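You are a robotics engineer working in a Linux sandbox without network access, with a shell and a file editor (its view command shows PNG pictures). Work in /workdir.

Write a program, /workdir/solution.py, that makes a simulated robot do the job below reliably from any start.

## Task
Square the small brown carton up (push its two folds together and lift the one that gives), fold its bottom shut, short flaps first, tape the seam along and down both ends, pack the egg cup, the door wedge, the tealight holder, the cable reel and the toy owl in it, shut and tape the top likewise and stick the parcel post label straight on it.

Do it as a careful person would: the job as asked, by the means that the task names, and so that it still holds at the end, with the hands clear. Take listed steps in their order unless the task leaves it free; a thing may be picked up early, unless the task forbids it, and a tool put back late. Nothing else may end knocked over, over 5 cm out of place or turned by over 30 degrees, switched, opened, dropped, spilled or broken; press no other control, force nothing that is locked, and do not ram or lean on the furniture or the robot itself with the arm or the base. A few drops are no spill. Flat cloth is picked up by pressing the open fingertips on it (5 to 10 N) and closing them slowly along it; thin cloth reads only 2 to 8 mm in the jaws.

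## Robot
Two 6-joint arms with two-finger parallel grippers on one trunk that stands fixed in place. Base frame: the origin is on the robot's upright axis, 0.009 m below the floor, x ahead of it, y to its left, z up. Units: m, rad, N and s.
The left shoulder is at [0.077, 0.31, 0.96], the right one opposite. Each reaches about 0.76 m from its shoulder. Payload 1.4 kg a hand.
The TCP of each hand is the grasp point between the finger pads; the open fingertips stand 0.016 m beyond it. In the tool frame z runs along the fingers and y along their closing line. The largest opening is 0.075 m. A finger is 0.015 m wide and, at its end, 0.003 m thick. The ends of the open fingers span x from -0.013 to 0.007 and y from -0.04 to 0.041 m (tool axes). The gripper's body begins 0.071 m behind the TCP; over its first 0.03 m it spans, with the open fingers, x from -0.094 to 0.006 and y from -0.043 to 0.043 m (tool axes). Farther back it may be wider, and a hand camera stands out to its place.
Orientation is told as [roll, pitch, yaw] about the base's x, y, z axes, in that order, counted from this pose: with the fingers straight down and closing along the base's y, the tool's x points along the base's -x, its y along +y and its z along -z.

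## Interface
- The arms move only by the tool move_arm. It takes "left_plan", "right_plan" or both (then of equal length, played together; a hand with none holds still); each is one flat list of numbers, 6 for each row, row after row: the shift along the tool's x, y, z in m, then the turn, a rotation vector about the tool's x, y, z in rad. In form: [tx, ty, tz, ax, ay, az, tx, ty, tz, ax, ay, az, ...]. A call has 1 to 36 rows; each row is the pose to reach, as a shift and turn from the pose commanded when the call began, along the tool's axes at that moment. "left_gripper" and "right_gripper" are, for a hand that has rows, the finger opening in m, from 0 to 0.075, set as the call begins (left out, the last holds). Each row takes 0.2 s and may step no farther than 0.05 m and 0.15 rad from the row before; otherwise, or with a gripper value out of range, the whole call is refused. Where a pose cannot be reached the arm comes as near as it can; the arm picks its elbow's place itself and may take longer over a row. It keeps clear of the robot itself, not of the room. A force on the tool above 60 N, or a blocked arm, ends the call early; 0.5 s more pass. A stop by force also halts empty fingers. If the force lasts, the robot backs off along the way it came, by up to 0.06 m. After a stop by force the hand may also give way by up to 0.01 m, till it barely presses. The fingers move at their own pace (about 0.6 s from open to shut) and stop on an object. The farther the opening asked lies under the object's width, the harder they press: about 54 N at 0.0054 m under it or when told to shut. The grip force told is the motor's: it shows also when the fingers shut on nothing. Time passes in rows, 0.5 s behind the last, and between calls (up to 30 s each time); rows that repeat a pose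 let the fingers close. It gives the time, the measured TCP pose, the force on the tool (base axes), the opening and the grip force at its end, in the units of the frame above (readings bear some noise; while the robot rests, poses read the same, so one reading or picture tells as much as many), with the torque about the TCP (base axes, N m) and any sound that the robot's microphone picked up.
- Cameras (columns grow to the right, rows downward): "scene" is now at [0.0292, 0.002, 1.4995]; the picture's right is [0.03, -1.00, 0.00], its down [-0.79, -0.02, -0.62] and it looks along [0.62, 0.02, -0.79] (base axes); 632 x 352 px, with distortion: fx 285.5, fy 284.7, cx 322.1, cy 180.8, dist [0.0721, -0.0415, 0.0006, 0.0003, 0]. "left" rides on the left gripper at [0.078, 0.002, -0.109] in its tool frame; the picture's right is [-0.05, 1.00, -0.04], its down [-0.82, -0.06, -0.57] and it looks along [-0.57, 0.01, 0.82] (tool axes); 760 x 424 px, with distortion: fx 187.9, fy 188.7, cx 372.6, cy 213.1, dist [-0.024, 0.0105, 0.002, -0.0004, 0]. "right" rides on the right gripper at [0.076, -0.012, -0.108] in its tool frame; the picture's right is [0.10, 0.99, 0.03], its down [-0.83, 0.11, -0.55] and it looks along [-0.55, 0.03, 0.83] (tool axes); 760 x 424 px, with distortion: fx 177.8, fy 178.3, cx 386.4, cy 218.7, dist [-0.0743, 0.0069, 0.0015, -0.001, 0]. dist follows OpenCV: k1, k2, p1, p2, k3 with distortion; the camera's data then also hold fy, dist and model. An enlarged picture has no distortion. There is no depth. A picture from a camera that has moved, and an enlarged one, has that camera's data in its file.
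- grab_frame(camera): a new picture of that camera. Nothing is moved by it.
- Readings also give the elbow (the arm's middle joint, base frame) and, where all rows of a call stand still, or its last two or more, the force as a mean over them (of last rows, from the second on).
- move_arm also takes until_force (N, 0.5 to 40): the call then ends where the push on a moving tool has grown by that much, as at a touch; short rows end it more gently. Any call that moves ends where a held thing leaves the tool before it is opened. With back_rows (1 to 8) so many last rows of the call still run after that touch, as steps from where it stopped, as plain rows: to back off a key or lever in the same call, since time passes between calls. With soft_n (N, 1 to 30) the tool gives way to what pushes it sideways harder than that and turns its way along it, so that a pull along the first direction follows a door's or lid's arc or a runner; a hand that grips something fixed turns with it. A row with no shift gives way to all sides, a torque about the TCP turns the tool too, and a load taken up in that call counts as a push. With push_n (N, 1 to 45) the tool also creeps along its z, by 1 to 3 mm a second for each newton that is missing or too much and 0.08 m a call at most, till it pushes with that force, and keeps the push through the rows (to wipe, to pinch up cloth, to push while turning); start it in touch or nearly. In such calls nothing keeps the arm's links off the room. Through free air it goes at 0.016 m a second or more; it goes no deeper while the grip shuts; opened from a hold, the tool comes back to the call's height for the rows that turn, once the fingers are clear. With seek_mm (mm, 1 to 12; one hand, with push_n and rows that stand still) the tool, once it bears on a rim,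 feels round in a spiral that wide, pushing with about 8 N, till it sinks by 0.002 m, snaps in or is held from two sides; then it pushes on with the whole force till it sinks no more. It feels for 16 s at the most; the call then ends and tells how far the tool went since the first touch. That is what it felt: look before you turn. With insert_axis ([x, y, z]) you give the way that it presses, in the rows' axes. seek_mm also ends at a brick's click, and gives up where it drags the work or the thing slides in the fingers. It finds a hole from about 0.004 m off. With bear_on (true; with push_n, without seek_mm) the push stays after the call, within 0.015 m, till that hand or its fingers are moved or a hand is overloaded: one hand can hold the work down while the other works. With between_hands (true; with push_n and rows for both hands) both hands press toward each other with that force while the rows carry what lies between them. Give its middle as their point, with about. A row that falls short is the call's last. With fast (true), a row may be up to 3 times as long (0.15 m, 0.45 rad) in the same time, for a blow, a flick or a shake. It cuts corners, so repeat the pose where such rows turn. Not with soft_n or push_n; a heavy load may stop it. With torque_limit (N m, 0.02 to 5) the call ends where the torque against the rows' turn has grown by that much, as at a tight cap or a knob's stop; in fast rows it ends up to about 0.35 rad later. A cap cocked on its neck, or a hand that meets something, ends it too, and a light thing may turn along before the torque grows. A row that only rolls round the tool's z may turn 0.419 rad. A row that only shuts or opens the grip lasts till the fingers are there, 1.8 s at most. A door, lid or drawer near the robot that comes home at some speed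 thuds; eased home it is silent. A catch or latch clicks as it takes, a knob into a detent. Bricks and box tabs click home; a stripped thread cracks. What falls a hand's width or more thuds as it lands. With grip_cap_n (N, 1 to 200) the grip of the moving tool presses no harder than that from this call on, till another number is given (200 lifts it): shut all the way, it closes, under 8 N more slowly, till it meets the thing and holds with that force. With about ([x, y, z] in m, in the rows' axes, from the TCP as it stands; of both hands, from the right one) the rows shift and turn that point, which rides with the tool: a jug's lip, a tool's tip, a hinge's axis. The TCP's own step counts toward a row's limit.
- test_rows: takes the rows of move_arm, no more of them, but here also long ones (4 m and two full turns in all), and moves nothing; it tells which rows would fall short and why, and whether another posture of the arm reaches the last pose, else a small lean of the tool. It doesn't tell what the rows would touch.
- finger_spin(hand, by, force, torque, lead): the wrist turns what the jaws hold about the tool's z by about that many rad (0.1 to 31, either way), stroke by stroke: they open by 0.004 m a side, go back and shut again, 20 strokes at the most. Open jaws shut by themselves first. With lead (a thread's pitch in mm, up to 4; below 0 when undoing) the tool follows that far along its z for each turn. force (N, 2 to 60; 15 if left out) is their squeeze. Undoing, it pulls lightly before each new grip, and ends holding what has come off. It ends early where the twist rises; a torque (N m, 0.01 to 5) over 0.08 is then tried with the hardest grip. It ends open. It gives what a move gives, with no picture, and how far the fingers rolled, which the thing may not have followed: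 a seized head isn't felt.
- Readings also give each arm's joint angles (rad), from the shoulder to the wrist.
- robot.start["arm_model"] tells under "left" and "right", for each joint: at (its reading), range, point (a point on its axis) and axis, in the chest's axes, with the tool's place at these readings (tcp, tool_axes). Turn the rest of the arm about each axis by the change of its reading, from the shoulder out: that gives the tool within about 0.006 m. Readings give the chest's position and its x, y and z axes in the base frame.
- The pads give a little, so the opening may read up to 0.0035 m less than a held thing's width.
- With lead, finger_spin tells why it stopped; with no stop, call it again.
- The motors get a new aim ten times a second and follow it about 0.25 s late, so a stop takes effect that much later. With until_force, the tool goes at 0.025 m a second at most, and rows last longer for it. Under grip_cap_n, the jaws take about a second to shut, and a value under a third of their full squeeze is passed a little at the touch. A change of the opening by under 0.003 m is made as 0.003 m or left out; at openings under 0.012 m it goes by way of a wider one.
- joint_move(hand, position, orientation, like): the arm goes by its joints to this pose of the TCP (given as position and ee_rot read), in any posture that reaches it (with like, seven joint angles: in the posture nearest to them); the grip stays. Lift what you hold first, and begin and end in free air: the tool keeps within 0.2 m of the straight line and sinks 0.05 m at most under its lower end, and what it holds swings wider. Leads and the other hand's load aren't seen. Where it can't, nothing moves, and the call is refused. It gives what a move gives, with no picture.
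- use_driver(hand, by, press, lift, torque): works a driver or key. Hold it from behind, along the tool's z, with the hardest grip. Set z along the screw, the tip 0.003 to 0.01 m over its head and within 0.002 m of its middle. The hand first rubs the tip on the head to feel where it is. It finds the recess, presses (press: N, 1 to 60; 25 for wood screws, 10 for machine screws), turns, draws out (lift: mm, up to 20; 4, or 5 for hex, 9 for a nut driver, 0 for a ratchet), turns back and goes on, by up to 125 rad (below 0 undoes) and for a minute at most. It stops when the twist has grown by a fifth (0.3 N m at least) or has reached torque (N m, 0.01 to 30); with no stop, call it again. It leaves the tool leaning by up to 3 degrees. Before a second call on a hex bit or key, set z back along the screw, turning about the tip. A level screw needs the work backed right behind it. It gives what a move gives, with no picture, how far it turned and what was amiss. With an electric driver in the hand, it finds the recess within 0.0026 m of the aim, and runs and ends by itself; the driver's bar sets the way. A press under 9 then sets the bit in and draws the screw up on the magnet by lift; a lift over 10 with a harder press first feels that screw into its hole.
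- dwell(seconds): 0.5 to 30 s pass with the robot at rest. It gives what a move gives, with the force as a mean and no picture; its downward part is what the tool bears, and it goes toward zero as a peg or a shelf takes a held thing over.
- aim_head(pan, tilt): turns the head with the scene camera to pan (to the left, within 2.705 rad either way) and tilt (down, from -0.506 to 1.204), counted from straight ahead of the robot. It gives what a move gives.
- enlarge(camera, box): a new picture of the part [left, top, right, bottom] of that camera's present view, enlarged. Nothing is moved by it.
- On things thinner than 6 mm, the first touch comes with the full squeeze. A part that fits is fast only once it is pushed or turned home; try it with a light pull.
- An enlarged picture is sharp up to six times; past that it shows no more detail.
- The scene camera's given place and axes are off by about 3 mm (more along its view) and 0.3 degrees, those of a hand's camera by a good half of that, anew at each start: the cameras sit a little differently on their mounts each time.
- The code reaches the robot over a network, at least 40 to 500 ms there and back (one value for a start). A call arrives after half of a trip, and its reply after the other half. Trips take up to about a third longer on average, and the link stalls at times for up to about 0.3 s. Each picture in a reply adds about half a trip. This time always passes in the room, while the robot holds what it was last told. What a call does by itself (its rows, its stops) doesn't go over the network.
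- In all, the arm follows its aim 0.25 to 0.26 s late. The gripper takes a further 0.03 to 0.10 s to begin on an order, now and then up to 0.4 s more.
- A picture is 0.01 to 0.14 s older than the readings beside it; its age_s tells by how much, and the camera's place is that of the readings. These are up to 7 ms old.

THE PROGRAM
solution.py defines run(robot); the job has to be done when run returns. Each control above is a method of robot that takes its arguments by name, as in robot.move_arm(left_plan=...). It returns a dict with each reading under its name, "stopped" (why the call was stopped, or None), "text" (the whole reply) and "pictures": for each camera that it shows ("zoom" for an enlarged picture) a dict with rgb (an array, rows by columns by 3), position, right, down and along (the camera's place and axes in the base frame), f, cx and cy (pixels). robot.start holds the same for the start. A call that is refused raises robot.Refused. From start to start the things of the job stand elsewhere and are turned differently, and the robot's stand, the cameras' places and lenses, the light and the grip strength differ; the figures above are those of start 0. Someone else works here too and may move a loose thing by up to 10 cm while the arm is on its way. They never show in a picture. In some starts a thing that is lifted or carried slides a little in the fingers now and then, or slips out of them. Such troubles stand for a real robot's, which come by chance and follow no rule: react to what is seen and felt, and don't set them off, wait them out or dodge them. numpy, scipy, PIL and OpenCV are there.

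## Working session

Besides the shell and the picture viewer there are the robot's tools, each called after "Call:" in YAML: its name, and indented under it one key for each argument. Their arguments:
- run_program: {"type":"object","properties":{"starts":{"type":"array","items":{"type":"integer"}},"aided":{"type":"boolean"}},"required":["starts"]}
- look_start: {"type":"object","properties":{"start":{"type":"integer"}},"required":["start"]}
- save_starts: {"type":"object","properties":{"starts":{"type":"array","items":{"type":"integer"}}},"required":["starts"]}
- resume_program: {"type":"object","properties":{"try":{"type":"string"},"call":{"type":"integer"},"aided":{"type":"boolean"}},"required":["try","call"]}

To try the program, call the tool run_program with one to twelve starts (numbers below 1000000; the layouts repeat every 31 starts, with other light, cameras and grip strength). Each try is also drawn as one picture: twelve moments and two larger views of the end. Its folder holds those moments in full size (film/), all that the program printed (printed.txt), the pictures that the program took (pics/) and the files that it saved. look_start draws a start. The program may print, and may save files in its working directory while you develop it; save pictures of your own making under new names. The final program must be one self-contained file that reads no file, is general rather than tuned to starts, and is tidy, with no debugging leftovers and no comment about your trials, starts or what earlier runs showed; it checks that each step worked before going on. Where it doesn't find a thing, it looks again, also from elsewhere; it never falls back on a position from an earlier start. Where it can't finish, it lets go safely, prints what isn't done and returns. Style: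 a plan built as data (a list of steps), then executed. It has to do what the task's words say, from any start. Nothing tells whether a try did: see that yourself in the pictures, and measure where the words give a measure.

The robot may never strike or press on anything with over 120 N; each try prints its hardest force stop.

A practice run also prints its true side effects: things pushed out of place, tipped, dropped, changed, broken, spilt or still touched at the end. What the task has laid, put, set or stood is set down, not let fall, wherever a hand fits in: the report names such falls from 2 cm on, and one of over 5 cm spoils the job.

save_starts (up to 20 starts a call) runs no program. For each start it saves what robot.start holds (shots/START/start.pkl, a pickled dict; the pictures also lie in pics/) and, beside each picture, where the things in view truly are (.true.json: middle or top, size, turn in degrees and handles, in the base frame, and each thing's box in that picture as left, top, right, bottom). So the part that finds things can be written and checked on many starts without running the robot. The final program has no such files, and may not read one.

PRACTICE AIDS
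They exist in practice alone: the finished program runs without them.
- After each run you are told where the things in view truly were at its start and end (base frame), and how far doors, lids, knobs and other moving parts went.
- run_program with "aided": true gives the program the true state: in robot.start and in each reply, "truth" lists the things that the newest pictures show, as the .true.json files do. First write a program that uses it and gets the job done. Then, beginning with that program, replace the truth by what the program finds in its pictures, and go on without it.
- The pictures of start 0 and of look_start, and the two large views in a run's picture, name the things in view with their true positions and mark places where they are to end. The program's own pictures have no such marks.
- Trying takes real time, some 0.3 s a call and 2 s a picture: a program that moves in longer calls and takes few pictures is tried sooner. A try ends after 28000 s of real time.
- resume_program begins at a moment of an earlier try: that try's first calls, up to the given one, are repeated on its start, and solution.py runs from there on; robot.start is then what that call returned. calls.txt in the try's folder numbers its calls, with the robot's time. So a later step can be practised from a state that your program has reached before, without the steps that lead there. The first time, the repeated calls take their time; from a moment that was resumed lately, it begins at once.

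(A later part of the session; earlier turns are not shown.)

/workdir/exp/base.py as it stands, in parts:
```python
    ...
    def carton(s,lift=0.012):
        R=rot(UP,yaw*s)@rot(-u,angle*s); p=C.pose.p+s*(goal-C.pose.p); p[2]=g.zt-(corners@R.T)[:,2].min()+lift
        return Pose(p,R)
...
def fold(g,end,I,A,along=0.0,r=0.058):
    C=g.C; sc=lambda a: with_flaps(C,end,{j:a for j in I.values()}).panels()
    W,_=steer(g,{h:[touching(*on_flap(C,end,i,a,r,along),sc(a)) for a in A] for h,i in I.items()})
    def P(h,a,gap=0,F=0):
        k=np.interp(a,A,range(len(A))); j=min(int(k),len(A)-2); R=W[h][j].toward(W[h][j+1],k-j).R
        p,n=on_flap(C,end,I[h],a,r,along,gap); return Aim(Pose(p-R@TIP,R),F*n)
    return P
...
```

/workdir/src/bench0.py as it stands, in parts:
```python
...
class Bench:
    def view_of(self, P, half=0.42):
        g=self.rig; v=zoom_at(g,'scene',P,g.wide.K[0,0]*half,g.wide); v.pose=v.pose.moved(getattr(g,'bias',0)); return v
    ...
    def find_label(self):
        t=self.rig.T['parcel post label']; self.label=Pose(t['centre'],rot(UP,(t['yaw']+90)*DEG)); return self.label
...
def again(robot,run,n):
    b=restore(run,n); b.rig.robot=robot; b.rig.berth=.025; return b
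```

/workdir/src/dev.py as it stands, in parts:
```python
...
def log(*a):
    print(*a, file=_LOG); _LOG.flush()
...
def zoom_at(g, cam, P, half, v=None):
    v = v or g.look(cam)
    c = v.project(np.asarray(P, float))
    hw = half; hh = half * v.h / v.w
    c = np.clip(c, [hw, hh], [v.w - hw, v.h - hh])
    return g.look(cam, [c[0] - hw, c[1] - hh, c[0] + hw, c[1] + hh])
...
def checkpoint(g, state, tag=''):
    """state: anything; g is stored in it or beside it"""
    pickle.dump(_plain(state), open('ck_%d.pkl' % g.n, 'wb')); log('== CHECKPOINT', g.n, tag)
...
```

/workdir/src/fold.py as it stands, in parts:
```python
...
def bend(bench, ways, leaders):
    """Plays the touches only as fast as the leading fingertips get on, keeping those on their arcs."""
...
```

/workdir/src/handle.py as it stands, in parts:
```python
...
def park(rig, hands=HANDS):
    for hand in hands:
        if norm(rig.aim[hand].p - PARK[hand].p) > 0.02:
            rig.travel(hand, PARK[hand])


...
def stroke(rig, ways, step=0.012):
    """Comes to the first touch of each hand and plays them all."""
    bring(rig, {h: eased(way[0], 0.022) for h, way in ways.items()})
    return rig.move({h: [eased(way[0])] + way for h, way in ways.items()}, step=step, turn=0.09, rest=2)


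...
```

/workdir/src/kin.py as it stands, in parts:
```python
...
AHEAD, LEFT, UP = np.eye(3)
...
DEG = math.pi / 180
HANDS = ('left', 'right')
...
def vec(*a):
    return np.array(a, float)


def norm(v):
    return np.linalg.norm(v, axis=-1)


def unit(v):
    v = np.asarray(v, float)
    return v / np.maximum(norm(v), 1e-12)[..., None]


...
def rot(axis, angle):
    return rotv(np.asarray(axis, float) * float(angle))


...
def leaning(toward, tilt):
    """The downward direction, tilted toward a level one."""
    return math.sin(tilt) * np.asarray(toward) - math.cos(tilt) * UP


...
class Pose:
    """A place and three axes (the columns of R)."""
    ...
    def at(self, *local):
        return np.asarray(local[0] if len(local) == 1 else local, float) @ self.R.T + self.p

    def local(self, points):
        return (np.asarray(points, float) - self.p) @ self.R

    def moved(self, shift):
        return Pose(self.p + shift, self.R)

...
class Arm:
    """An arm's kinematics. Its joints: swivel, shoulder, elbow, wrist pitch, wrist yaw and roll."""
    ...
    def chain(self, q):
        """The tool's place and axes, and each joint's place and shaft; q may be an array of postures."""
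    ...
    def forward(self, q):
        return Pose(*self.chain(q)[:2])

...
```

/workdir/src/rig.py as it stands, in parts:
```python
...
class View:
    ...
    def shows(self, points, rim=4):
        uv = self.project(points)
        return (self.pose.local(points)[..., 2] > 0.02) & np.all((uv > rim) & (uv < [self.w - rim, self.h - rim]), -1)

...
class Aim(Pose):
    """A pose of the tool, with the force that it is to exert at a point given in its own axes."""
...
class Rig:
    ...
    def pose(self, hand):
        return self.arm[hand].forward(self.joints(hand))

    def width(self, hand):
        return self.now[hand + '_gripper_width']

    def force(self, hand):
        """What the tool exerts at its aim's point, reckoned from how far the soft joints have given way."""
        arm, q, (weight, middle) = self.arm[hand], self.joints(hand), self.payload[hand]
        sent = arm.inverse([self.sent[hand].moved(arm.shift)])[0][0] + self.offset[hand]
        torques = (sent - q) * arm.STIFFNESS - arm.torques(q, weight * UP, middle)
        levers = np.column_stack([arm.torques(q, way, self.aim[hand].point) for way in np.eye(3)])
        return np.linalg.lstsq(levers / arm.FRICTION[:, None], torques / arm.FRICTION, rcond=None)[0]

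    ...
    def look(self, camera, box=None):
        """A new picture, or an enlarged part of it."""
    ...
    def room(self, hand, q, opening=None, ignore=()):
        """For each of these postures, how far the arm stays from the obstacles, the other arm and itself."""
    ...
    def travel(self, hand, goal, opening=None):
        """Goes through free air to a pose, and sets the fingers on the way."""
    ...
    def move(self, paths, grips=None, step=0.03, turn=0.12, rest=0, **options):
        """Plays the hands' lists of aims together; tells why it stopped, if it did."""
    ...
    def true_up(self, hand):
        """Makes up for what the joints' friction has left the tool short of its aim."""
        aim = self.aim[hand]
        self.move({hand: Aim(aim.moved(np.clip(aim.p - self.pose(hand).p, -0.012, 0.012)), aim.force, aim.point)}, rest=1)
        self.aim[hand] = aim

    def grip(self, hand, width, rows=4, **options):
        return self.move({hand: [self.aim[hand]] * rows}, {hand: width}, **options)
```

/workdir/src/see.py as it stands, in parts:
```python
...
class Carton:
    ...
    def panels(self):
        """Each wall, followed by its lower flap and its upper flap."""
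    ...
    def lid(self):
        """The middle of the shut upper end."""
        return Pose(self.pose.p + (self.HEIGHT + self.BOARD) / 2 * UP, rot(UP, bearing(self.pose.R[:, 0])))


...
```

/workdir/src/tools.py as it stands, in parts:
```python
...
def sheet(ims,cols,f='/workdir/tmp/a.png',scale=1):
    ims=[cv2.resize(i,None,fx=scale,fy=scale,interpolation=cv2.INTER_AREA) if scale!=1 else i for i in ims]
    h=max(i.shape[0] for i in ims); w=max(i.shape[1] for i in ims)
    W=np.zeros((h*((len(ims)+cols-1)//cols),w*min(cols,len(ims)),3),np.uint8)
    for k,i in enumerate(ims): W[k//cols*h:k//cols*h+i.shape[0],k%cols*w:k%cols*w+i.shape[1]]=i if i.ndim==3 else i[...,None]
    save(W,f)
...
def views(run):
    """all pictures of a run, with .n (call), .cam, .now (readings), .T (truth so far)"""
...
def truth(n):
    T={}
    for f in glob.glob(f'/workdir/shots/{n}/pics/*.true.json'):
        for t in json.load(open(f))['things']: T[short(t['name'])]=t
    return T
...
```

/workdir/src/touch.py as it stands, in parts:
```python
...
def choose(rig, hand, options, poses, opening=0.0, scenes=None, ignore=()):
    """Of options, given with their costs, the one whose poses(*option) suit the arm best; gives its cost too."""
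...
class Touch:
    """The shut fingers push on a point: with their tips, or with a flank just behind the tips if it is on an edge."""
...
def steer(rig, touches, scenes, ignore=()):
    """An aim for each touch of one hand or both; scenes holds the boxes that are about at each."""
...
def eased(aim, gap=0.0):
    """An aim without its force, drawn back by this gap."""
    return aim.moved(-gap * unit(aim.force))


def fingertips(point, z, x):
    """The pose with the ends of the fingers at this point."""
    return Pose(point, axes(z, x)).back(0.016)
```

View /workdir/tmp/a.png

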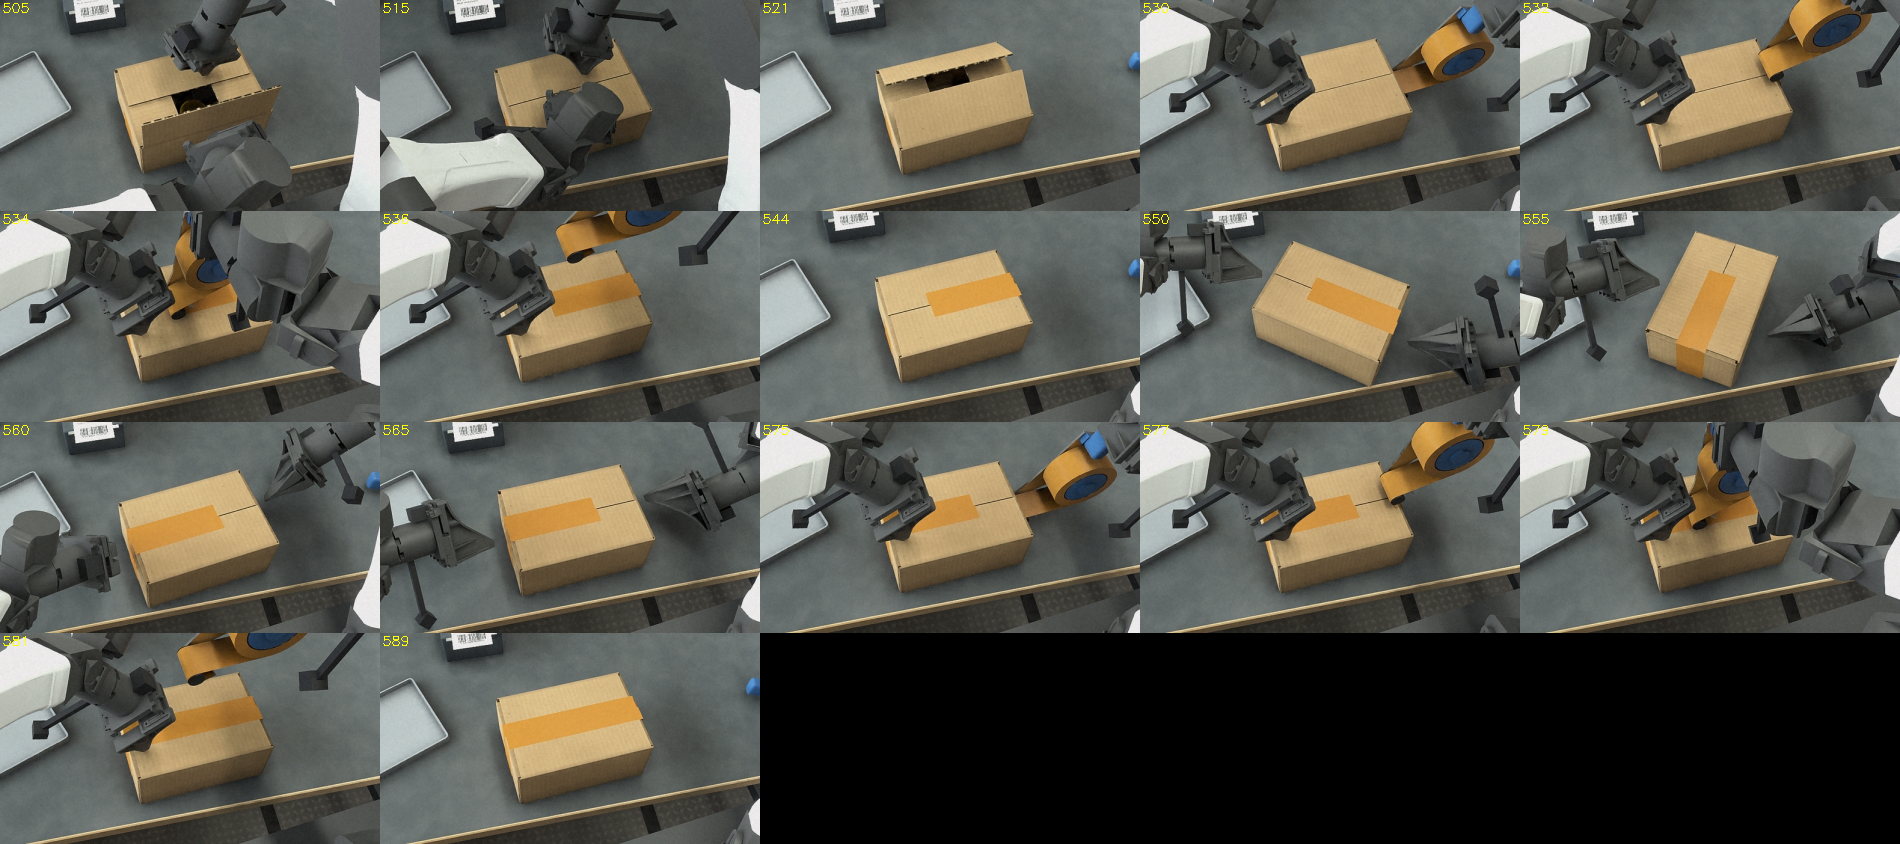

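```bash
cd /workdir && grep -A1 '^#5\(0[4-9]\|1[0-4]\) ' runs/049_start6/log.txt | grep '^     l' | cut -c1-100; for r in 035 036 037 038 039; do echo $r; grep -A3 'heard' runs/${r}_start6/log.txt | grep 'heard\|^>>\|^roll\|^\[' | sed -E 's/ ?\b[a-z]{2,3}:-?[0-9]+\??//g' | cut -c1-110; done
```

```text
     l [0.2670 -0.1714 0.9107 | 53.2 -38.3 -104.2] F[0.3, -0.4, -0.7] w0.0000
     l [0.3058 -0.1710 0.9136 | 60.3 -19.7 -118.3] F[-5.6, 0.7, 0.2] w0.0000
     l [0.3114 -0.1754 0.9110 | 60.1 -20.0 -119.2] F[-7.3, 1.6, 1.4] w0.0000
     l [0.3204 -0.1741 0.9075 | 59.7 -19.9 -119.5] F[-7.5, 0.6, 2.3] w0.0000
     l [0.3267 -0.1738 0.9046 | 59.2 -19.8 -119.7] F[-8.3, 0.0, 2.1] w0.0000
     l [0.3326 -0.1734 0.9004 | 58.5 -20.1 -119.8] F[-6.8, -0.9, 4.2] w0.0000
     l [0.3387 -0.1731 0.8947 | 57.5 -20.1 -120.1] F[-7.7, 0.1, 3.2] w0.0000
     l [0.3464 -0.1724 0.8860 | 57.0 -19.9 -119.8] F[-5.1, -1.7, 4.3] w0.0000
     l [0.3730 -0.1551 0.8657 | 55.9 -17.8 -117.0] F[-0.1, 0.2, 3.5] w0.0000
     l [0.3722 -0.1632 0.8598 | 56.9 -16.1 -115.5] F[-0.5, 2.4, 9.9] w0.0000
035
     !! heard: rip
>> press [-0.1236  0.0013 -0.043 ] [-0.4 -5.2 -2.4]
     !! heard: rip
>> up [-0.1218  0.0004 -0.0203] [-0.7 -5.9 -4.9]
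     !! heard: rip
>> up [-0.1217  0.0014  0.0026] [ 0.3 -0.5 -4.2]
036
     !! heard: rip
>> ('over', array([-0.1038,  0.0056,  0.0226])) [0.284, -0.179, 0.871] -91.0 90 [-0.1  1.4 24.1] [ 0.4 -0.1 -4
     !! heard: rip
>> ('down', array([-0.105 ,  0.0001,  0.0104])) [0.284, -0.179, 0.871] -91.0 90 [-0.3  1.4 23.6] [2.  0.4 2.2]
     !! heard: rip, rip
>> ('mid', array([-0.0309, -0.0023,  0.0084])) [0.284, -0.179, 0.871] -91.0 90 [-0.4  2.6 25.2] [-0.6 -1.4  2.
     !! heard: rip, rip, rip, rip, rip
     !! heard: rip
>> ('B', array([ 0.1251,  0.003 , -0.0062])) [0.285, -0.183, 0.871] -91.0 90 [-0.5 -0.1  0.1] [ 0.9  0.8 -1.4]
     !! heard: rip
>> ('B', array([ 0.1098,  0.0025, -0.0097])) [0.285, -0.199, 0.871] -90.0 90 [-0.5  0.3  0.4] [0.2 2.5 4.1]
     !! heard: rip
>> ('cut', array([ 0.1533,  0.0155, -0.0102])) [0.285, -0.148, 0.903] -90.0 90 [-0.3 -0.2  0.4] [0.1 3.4 3.9]
037
     !! heard: rip
>> ('out', array([0.1355, 0.001 , 0.0069])) [0.285, -0.179, 0.871] -91.0 90 [0.4419 0.5139 0.8863] [-0.3539  0
     !! heard: snap
>> ('off', array([ 0.17  ,  0.0038, -0.0634])) [0.286, -0.211, 0.871] -90.0 90 [0.4419 0.5139 0.8863] [-1.0586
038
     !! heard: rip
     !! heard: rip
>> ('strip', 0.012, 6) [-0.0243  0.0087  0.0119] [ 2.6  0.9 -8.5]
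     !! heard: snap
>> ('up', 0.11) [-0.0281  0.02    0.1188] [-1.  -0.3 -0.4]
039
     !! heard: rip, rip
>> [0.1033 0.0048 0.0203] [0.475, -0.189, 0.871] 91.0 90 [ -0.3   0.1 -20.1] [-0.1 -0.  -1.2]
     !! heard: rip, rip, rip
>> [-0.0166  0.0018  0.0141] [0.475, -0.189, 0.871] 91.0 90 [ -0.3   0.1 -20.1] [-0.5  0.7 -7. ]
     !! heard: rip
>> [-0.0179  0.006   0.0147] [0.475, -0.189, 0.871] 91.0 90 [ -0.2   0.1 -20.2] [-0.3  0.6 -3.7]
     !! heard: snap
>> [0.0093 0.0063 0.1476] [0.475, -0.189, 0.871] 91.0 90 [ -0.2  -0.1 -20.5] [ 1.6  1.5 -3.3]
```

```bash
cd /workdir && python3 - <<'E'
import sys; sys.path.insert(0,'/workdir/src')
from tools import *
w={v.n:v for v in views('049')}
def c(n,x0,y0,x1,y1,k=4):
    a=w[n].rgb; H,W=a.shape[:2]; return cv2.resize(a[int(y0*H):int(y1*H),int(x0*W):int(x1*W)],None,fx=k,fy=k,interpolation=cv2.INTER_CUBIC)
sheet([c(555,.3,.55,.6,.95,3),c(560,.25,.35,.55,.75,3),c(532,.55,.1,.85,.5,3)],3)
E
```

```text
(no output)
```

View /workdir/tmp/a.png

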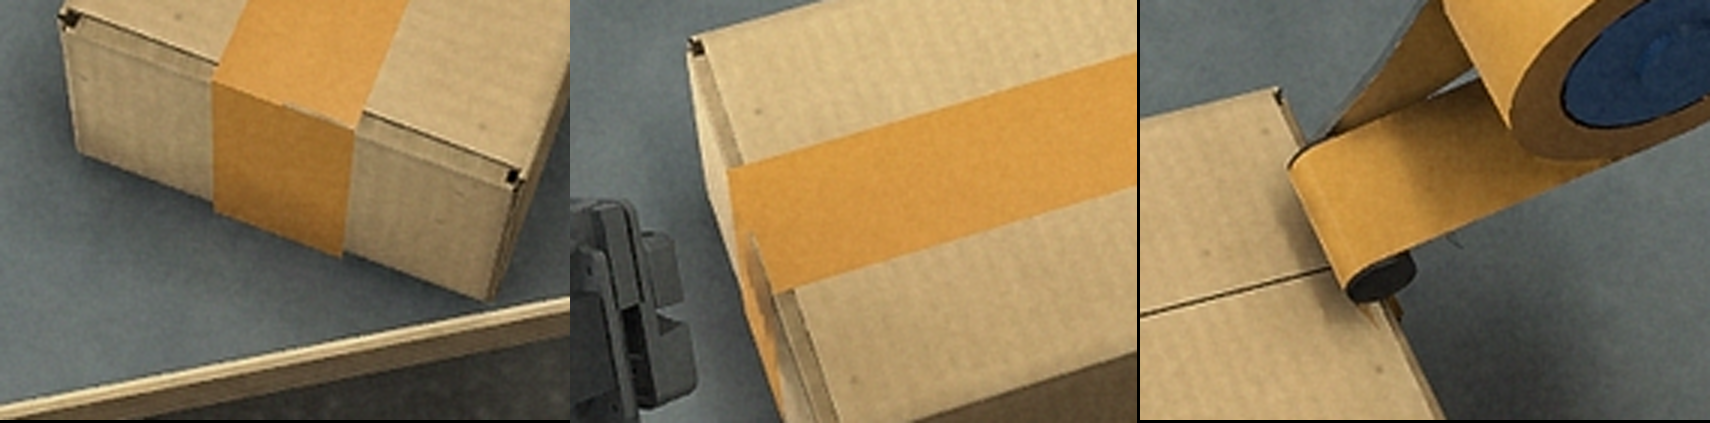

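```bash
cd /workdir
ls runs/0[01]*/ | head -0; python3 - <<'E'
import sys; sys.path.insert(0,'/workdir/src')
from tools import *
T=truth(6)
for n in T:
    if 'label' in n: print(n,{k:v for k,v in T[n].items() if k not in('box','name')})
ims=[]
for r in ('003','004','005','006','007','008','009','010'):
    for d in glob.glob('runs/%s*'%r):
        try: vs=views(os.path.basename(d))
        except Exception as e: continue
        for v in vs:
            t=v.T.get('parcel post label')
            if t and v.shows(vec(*t['centre'])):
                s=v.K[0,0]/norm(v.pose.p-t['centre'])
                if s>700: ims.append((s,os.path.basename(d),v,t))
print([(int(s),d,v.n,v.cam) for s,d,v,t in ims])
sheet([cv2.resize(v.rgb,(632,352)) for s,d,v,t in ims[:6]],3)
E
```

```text
parcel post label {'centre': [0.663, -0.077, 0.82], 'size': [0.076, 0.114, 0.0], 'yaw': -96.0, 'tilt': 0, 'foot_top_z': [0.819, 0.821]}
[]Traceback (most recent call last):
  File "<stdin>", line 17, in <module>
  File "/workdir/src/tools.py", line 30, in sheet
    h=max(i.shape[0] for i in ims); w=max(i.shape[1] for i in ims)
ValueError: max() iterable argument is empty
```

View /workdir/tmp/a.png

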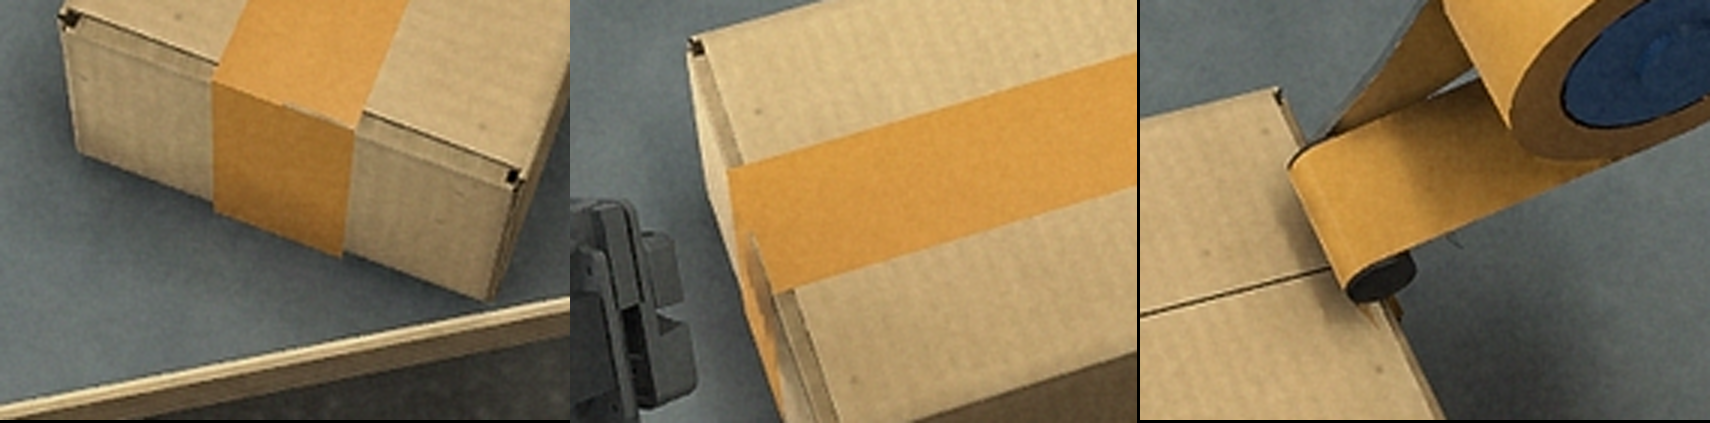

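```bash
cd /workdir && cat > src/label.py <<'E'
from handle import *  # LOCAL

# ---------------------------------------------------------------- the label

# The label's axes: the origin in its middle, x from its free end into the feeder and z out of its print.
LABEL_LENGTH, LABEL_WIDTH, LABEL_BITE = 0.114, 0.076, 0.015


def label_grip(label, pitch, side):
    """The hand pinching the label's near end, the fingers sloping down along it and the camera to one side."""
    along, across = label.R[:, 0], label.R[:, 1]
    return fingertips(label.at(LABEL_BITE - LABEL_LENGTH / 2, 0, 0), leaning(along, (90 - pitch) * DEG), side * across)
E
cat > exp/e18.py <<'E'
def view_pose(g,hand,target,eye,other=None):
    arm=g.arm[hand]; Q=np.random.default_rng(1).uniform([-1.4,-.5,.6,-1.4,-1.4,-1.9],[1.4,1.5,2.8,1.4,1.4,1.9],(60000,6))
    p,R=arm.chain(Q)[:2]; c=p+R@vec(.078,0,-.109); f=R@unit(vec(-.15,0,1))
    cost=norm(c-eye)/0.1+3*(1-(unit(target-c)*f).sum(1))*3
    i=np.argsort(cost)[:300]; r=g.room(hand,Q[i]); i=i[r>0.04][0]; return arm.forward(Q[i])
def run(robot):
    b=again(robot,'049',589); g=b.rig; L=b.find_label(); log(L,list(g.obstacles))
    def see(tag):
        b.view_of(g.pose('right').at(0,0,.04),.2); zoom_at(g,'left',g.pose('right').at(0,0,.04),130); t=g.T['parcel post label']; log('>>',tag,g.pose('right').at(0,0,.016),g.width('right'),np.round(g.force('right'),1),t['centre'],t['yaw'],t['tilt'],t['size'],t['foot_top_z'])
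    o,c=choose(g,'right',{(p,s):p/100 for p in (15,20,25,30,35) for s in (1,-1)},lambda *o:[label_grip(L,*o).moved(-.04*L.R[:,0]),label_grip(L,*o)],0.036,None,('label feeder',))
    P=label_grip(L,*o)
    g.travel('left',view_pose(g,'left',L.at(-.05,0,.03),L.at(-.08,.27,.06)))
    g.travel('right',P.moved(-.04*L.R[:,0]),0.036); g.true_up('right'); see('before')
    g.move({'right':P},step=0.01,rest=1); see('at')
    g.grip('right',0,6,grip_cap_n=30); see('shut'); checkpoint(g,b,'pinched')
    for dx,dz in ((.003,.02),(.012,.05),(.025,.08),(.04,.11),(.04,.15),(-.08,.15)):
        g.move({'right':P.moved(dx*L.R[:,0]+dz*UP)},step=0.006,rest=1); see((dx,dz))
    checkpoint(g,b,'peeled')
E
./mk e18 && python3 src/fake.py 049 589 2>&1 | tail -8
```

```text
[0.6630 -0.0770 0.8200 | 180.0 0.0 174.0] ['stand', 'table', 'back', 'label feeder', 'order tray', 'carton', 'gun']
choose right (35, -1) 0.35 [0. 0.]
== CHECKPOINT 604 pinched
== CHECKPOINT 628 peeled
sim 35 s, cpu 0 s
```

Call:
resume_program:
  try: "049_start6"
  call: 589
  aided: true

```text
start 6: the program ran to its end; ended at 1834 s after 39 calls; force stops 0; side effects: order label is still touched; picture: runs/050_start6/film.png
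truly, at the start (base frame, m): small brown carton middle [0.425, -0.142, 0.747], turned -108.0 degrees; egg cup middle [0.553, 0.073, 0.771], turned -117.0 degrees; small brown carton inside top [0.382, -0.128, 0.823], turned -108.0 degrees; door wedge middle [0.495, 0.215, 0.765], turned -164.0 degrees; tealight holder middle [0.479, 0.135, 0.765], turned 154.0 degrees; cable reel middle [0.552, 0.139, 0.762], turned 97.0 degrees; toy owl middle [0.485, 0.058, 0.77], turned -80.0 degrees; parcel post label middle [0.663, -0.077, 0.82], turned -96.0 degrees; small brown carton left bottom flap middle [0.354, -0.083, 0.753], turned to 0.0 degrees (shut 90.0, open 0.0); small brown carton front bottom flap middle [0.34, -0.115, 0.747], turned to 0.0 degrees (shut 90.0, open 0.0); small brown carton left wall middle [0.435, -0.108, 0.753], turned to 2.0 degrees (shut 90.0, open 0.0); small brown carton back bottom flap middle [0.295, -0.258, 0.756], turned to 0.0 degrees (shut 90.0, open 0.0); small brown carton back wall middle [0.379, -0.285, 0.756], turned to 178.0 degrees (shut 90.0, open 0.0); small brown carton right bottom flap middle [0.288, -0.292, 0.749], turned to -0.0 degrees (shut 90.0, open 0.0); small brown carton left top flap middle [0.516, -0.134, 0.753], turned to 0.0 degrees (shut 90.0, open 0.0); small brown carton front top flap middle [0.509, -0.168, 0.747], turned to 0.0 degrees (shut 90.0, open 0.0)
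truly, at the end (base frame, m): small brown carton middle [0.451, -0.193, 0.797], turned -92.0 degrees; parcel post label middle [0.572, -0.07, 0.927], turned -95.0 degrees; order tray middle [0.505, 0.15, 0.753], turned -163.0 degrees; small brown carton left top flap middle [0.378, -0.117, 0.844], turned to 90.0 degrees (shut 90.0, open 0.0); small brown carton front top flap middle [0.413, -0.191, 0.848], turned to 90.3 degrees (shut 90.0, open 0.0); small brown carton left wall middle [0.379, -0.079, 0.797], turned to 89.1 degrees (shut 90.0, open 0.0); label feeder middle [0.689, -0.08, 0.782], turned -96.0 degrees; small brown carton back top flap middle [0.335, -0.19, 0.848], turned to 90.3 degrees (shut 90.0, open 0.0); small brown carton front bottom flap middle [0.413, -0.191, 0.747], turned to 90.0 degrees (shut 90.0, open 0.0); small brown carton back wall middle [0.297, -0.189, 0.797], turned to 90.9 degrees (shut 90.0, open 0.0); small brown carton back bottom flap middle [0.335, -0.19, 0.747], turned to 90.0 degrees (shut 90.0, open 0.0); teal t-shirt middle [0.87, 0.132, 0.777], its own corners (two of the hem, then the upper outer ends) [[0.791, 0.135, 0.746], [0.863, 0.137, 0.746], [0.909, 0.029, 0.746], [0.823, 0.214, 0.746]], the middle of its top edge [0.951, 0.101, 0.75], 21% lying open
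truly, parts that move: small brown carton left bottom flap turns from 90 (shut) to 0 (open) degrees: 0 at the start, 0 to 89.7 on the way, 89.7 at the end; small brown carton front bottom flap turns from 90 (shut) to 0 (open) degrees: 0 at the start, 0 to 90 on the way, 90 at the end; small brown carton left wall turns from 90 (shut) to 0 (open) degrees: 2 at the start, 2 to 89.1 on the way, 89.1 at the end; small brown carton back bottom flap turns from 90 (shut) to 0 (open) degrees: 0 at the start, 0 to 90 on the way, 90 at the end; small brown carton back wall turns from 90 (shut) to 0 (open) degrees: 178 at the start, 90.9 to 178 on the way, 90.9 at the end; small brown carton right bottom flap turns from 90 (shut) to 0 (open) degrees: -0 at the start, -0 to -0 on the way, -0 at the end; small brown carton left top flap turns from 90 (shut) to 0 (open) degrees: 0 at the start, 0 to 91.3 on the way, 90 at the end; small brown carton front top flap turns from 90 (shut) to 0 (open) degrees: 0 at the start, 0 to 90.4 on the way, 90.3 at the end
```

```bash
cd /workdir && ./lg 050 200; ./zs - 6 320
```

```text
runs/050_start6
[0.6630 -0.0770 0.8200 | 180.0 0.0 174.0] ['stand', 'table', 'back', 'label feeder', 'order tray', 'carton', 'gun']
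choose right (35, -1) 0.35 [0. 0.]
>> before [ 0.5821 -0.0685 0.8189] 0.0359 [-1. 0.4 0.9] [0.663, -0.077, 0.82] -96.0 0 [0.076, 0.114, 0.0] [0.819, 0.821]
>> at [ 0.6215 -0.0722 0.8243] 0.0359 [ 0.1 -0.2 -1. ] [0.663, -0.077, 0.82] -96.0 0 [0.076, 0.114, 0.0] [0.819, 0.821]
>> shut [ 0.6256 -0.0722 0.8347] 0.0003 [ 2.5 0.4 -2.6] [0.666, -0.077, 0.83] -96.0 0 [0.076, 0.114, 0.0] [0.82, 0.841]
== CHECKPOINT 604 pinched
>> (0.003, 0.02) [ 0.6263 -0.0736 0.8362] 0.0003 [ 0.3 0.1 -1.6] [0.666, -0.078, 0.831] -96.0 0 [0.076, 0.114, 0.0] [0.82, 0.841]
>> (0.012, 0.05) [ 0.6317 -0.0724 0.8571] 0.0003 [-0.4 -0.4 0.1] [0.67, -0.076, 0.841] -95.0 21 [0.076, 0.114, 0.0] [0.82, 0.862]
>> (0.025, 0.08) [ 0.6467 -0.0759 0.8904] 0.0003 [-0.1 0.1 -0.2] [0.675, -0.078, 0.858] -95.0 43 [0.076, 0.114, 0.0] [0.82, 0.895]
>> (0.04, 0.11) [ 0.6609 -0.0769 0.9307] 0.0003 [ 0.4 -0. -0.8] [0.688, -0.077, 0.897] -95.0 47 [0.076, 0.114, 0.0] [0.858, 0.937]
>> (0.04, 0.15) [ 0.6617 -0.0765 0.9643] 0.0003 [ 0.3 -0. -0.7] [0.689, -0.078, 0.929] -95.0 47 [0.076, 0.114, 0.0] [0.889, 0.969]
>> (-0.08, 0.15) [ 0.5447 -0.0643 0.9623] 0.0003 [-1.1 0.5 1.6] [0.572, -0.07, 0.927] -95.0 48 [0.076, 0.114, 0.0] [0.887, 0.968]
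== CHECKPOINT 628 peeled
18
```

View /workdir/tmp/a.png

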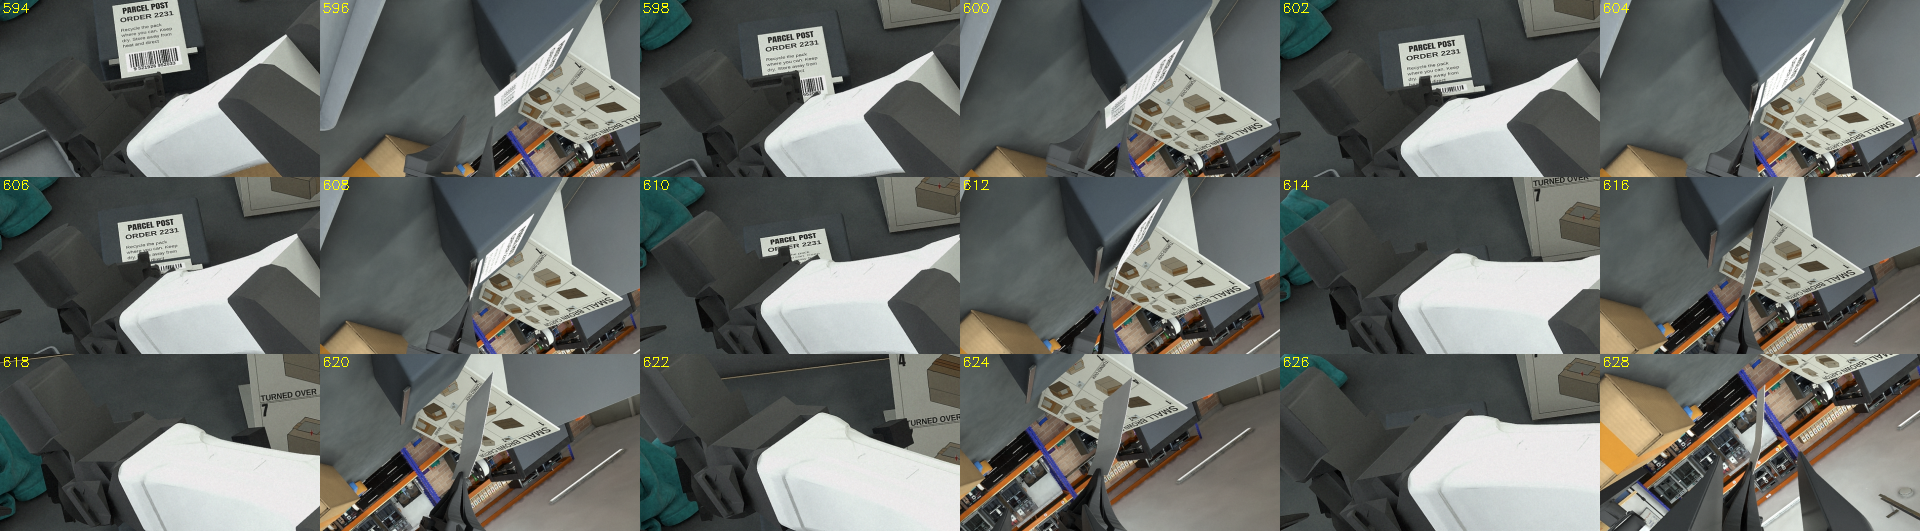

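```bash
cd /workdir && cat > exp/e19.py <<'E'
def run(robot):
    b=again(robot,'050',628); g=b.rig; park(g,['left']); lid=b.carton.lid()
    def see(tag):
        b.view_of(lid.p,.25); t=g.T['parcel post label']; log('>>',tag,*[np.round(lid.local(g.pose(h).at(0,0,.016)),3) for h in HANDS],*[np.round(g.force(h),1) for h in HANDS],np.round(lid.local(t['centre']),3),t['yaw'],t['tilt'],t['foot_top_z'],g.T['carton']['centre'],g.T['carton']['yaw'])
    G=lid*Pose([0,-.033,0],rot(UP,math.pi)); x=G.R[:,0]; E=G.at(.057,0,0)
    def held(a,p,s): return fingertips(E-.099*leaning(x,(90-a)*DEG),leaning(x,(90-p)*DEG),s*G.R[:,1])
    (s,),c=choose(g,'right',{(1,):0,(-1,):0},lambda s:[held(40,25,s).moved(.03*UP),held(3,20,s),held(3,20,s).moved(-.04*x)],0,None,('carton',))
    g.held['right']=np.array([[u,0,w,.025] for u in (-.02,.02) for w in (.03,.065,.1)])
    g.travel('right',held(40,25,s).moved(.04*UP)); g.true_up('right'); see('hover'); g.held['right']=None
    g.move({'right':held(40,25,s).moved(.012*UP)},step=.008,rest=1); g.true_up('right'); see('near'); checkpoint(g,b,'near')
    for a,p in ((40,25),(28,22),(15,20),(5,20)):
        g.move({'right':held(a,p,s)},step=.006,rest=1); see(a)
    T=[Touch(G.at(u,0,0),-8*UP) for u in (.047,.015,-.012)]
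    W=steer(g,{'left':T},[b.carton.panels()]*3)['left']
    stroke(g,{'left':W[:1]}); see('press'); g.move({'left':W[1:]},step=.008,rest=1); see('wiped'); checkpoint(g,b,'half')
    g.grip('right',0.014); see('open'); g.move({'right':held(5,20,s).moved(-.04*x)},step=.005,rest=1); see('out'); g.look('right')
    park(g,['right']); g.move({'left':Aim(W[-1].moved(-.04*x),W[-1].force)},step=.008,rest=1); see('end')
    g.move({'left':[eased(g.aim['left']),eased(g.aim['left'],.04)]}); park(g); see('done'); checkpoint(g,b,'done')
E
./mk e19 && python3 src/fake.py 050 628 2>&1 | tail -8
```

```text
choose right (1,) 0.63 [0.  0.  0.6]
== CHECKPOINT 636 near
steer 0.2 l 1,1,1
== CHECKPOINT 649 half
== CHECKPOINT 660 done
sim 57 s, cpu 0 s
```

Call:
resume_program:
  try: "050_start6"
  call: 628
  aided: true

```text
start 6: the program ran to its end; ended at 1896 s after 32 calls; force stops 0; side effects: order label is still touched; picture: runs/051_start6/film.png
truly, at the start (base frame, m): small brown carton middle [0.425, -0.142, 0.747], turned -108.0 degrees; egg cup middle [0.553, 0.073, 0.771], turned -117.0 degrees; small brown carton inside top [0.382, -0.128, 0.823], turned -108.0 degrees; door wedge middle [0.495, 0.215, 0.765], turned -164.0 degrees; tealight holder middle [0.479, 0.135, 0.765], turned 154.0 degrees; cable reel middle [0.552, 0.139, 0.762], turned 97.0 degrees; toy owl middle [0.485, 0.058, 0.77], turned -80.0 degrees; parcel post label middle [0.663, -0.077, 0.82], turned -96.0 degrees; small brown carton left bottom flap middle [0.354, -0.083, 0.753], turned to 0.0 degrees (shut 90.0, open 0.0); small brown carton front bottom flap middle [0.34, -0.115, 0.747], turned to 0.0 degrees (shut 90.0, open 0.0); small brown carton left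 wall middle [0.435, -0.108, 0.753], turned to 2.0 degrees (shut 90.0, open 0.0); small brown carton back bottom flap middle [0.295, -0.258, 0.756], turned to 0.0 degrees (shut 90.0, open 0.0); small brown carton back wall middle [0.379, -0.285, 0.756], turned to 178.0 degrees (shut 90.0, open 0.0); small brown carton right bottom flap middle [0.288, -0.292, 0.749], turned to -0.0 degrees (shut 90.0, open 0.0); small brown carton left top flap middle [0.516, -0.134, 0.753], turned to 0.0 degrees (shut 90.0, open 0.0); small brown carton front top flap middle [0.509, -0.168, 0.747], turned to 0.0 degrees (shut 90.0, open 0.0)
truly, at the end (base frame, m): small brown carton middle [0.451, -0.274, 0.797], turned -94.0 degrees; small brown carton right top flap middle [0.369, -0.343, 0.844], turned to 90.0 degrees (shut 90.0, open 0.0); small brown carton right wall middle [0.367, -0.381, 0.797], turned to 89.1 degrees (shut 90.0, open 0.0); small brown carton back top flap middle [0.336, -0.268, 0.848], turned to 90.3 degrees (shut 90.0, open 0.0); small brown carton back wall middle [0.298, -0.266, 0.797], turned to 90.9 degrees (shut 90.0, open 0.0); blue tape gun middle [0.343, -0.71, 0.774], turned -115.0 degrees; small brown carton front top flap middle [0.413, -0.271, 0.848], turned to 90.2 degrees (shut 90.0, open 0.0)
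truly, parts that move: small brown carton left bottom flap turns from 90 (shut) to 0 (open) degrees: 0 at the start, 0 to 89.7 on the way, 89.7 at the end; small brown carton front bottom flap turns from 90 (shut) to 0 (open) degrees: 0 at the start, 0 to 90 on the way, 90 at the end; small brown carton left wall turns from 90 (shut) to 0 (open) degrees: 2 at the start, 2 to 89.1 on the way, 89.1 at the end; small brown carton back bottom flap turns from 90 (shut) to 0 (open) degrees: 0 at the start, 0 to 0 on the way, 0 at the end; small brown carton back wall turns from 90 (shut) to 0 (open) degrees: 178 at the start, 90.9 to 178 on the way, 90.9 at the end; small brown carton right bottom flap turns from 90 (shut) to 0 (open) degrees: -0 at the start, -0 to 89.7 on the way, 89.7 at the end; small brown carton left top flap turns from 90 (shut) to 0 (open) degrees: 0 at the start, 0 to 90 on the way, 90 at the end; small brown carton front top flap turns from 90 (shut) to 0 (open) degrees: 0 at the start, 0 to 90.3 on the way, 90.2 at the end
```

```bash
cd /workdir && ./lg 051 200; ./zs - 4 470
```

```text
runs/051_start6
choose right (1,) 0.63 [0. 0. 0.6]
>> hover [-0.698 -0.303 0.131] [ 0.019 -0.034 0.101] [-0.1 0.1 2.3] [ 0.1 -0.4 0.6] [-0.018 -0.04 0.071] 179.0 140 [0.886, 0.955] [0.451, -0.193, 0.797] -92.0
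>> near [-0.698 -0.303 0.131] [ 0.019 -0.034 0.074] [-0.1 0.1 2.3] [0.6 0.1 0.1] [-0.018 -0.04 0.044] 179.0 140 [0.859, 0.929] [0.451, -0.193, 0.797] -92.0
== CHECKPOINT 636 near
>> 40 [-0.698 -0.303 0.131] [ 0.02 -0.031 0.065] [-0.1 0.1 2.3] [0.5 0.2 0.1] [-0.017 -0.037 0.035] 179.0 140 [0.85, 0.92] [0.451, -0.193, 0.797] -92.0
>> 28 [-0.698 -0.303 0.131] [ 0.031 -0.034 0.046] [-0.1 0.1 2.3] [0. 0.1 0.4] [-0.013 -0.04 0.025] 179.0 153 [0.85, 0.9] [0.451, -0.193, 0.797] -92.0
>> 15 [-0.698 -0.303 0.131] [ 0.04 -0.034 0.025] [-0.1 0.1 2.3] [-0. 0.4 0.2] [-0.008 -0.04 0.014] 178.0 165 [0.85, 0.879] [0.451, -0.193, 0.797] -92.0
>> 5 [-0.698 -0.303 0.131] [ 0.04 -0.034 0.011] [-0.1 0.1 2.3] [ 0.2 -1. 0.1] [-0.007 -0.04 0.007] 178.0 179 [0.85, 0.864] [0.451, -0.193, 0.797] -92.0
steer 0.2 l 1,1,1
>> press [-0.048 -0.03 0.002] [ 0.04 -0.034 0.011] [-0.4 -0.6 -7.5] [ 0.2 -0.9 0. ] [-0.007 -0.04 0.007] 178.0 179 [0.849, 0.864] [0.451, -0.193, 0.797] -92.0
>> wiped [-0.031 -0.03 0.002] [ 0.047 -0.033 0.011] [ 0.2 -14.2 -17.3] [-0.3 4.6 -2.2] [ 0. -0.039 0.007] 177.0 180 [0.849, 0.864] [0.452, -0.202, 0.797] -93.0
== CHECKPOINT 649 half
>> open [-0.022 -0.028 0.002] [ 0.045 -0.033 0.014] [ -0.1 -11.3 -14.6] [ 0.6 3.6 -2.5] [ 0.002 -0.038 0.012] 177.0 180 [0.849, 0.874] [0.453, -0.208, 0.797] -94.0
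>> out [ 0.003 -0.026 0.002] [ 0.078 -0.03 0.01 ] [-0.8 -2.4 -8.2] [-1. -2.2 0.7] [ 0.031 -0.035 0.011] 176.0 165 [0.849, 0.873] [0.452, -0.234, 0.797] -94.0
>> end [ 0.044 -0.025 0.004] [ 0.341 -0.255 0.132] [-0.9 -2.6 -9.7] [-0.5 -0.2 0. ] [ 0.071 -0.036 -0. ] 177.0 180 [0.849, 0.85] [0.452, -0.273, 0.797] -94.0
>> done [-0.7 -0.303 0.133] [ 0.341 -0.255 0.132] [-0.4 -0.2 -0. ] [-0.5 -0.2 0. ] [-0.696 -0.322 0.102] 166.0 118 [0.896, 1.008] [0.451, -0.274, 0.797] -94.0
== CHECKPOINT 660 done
12
```

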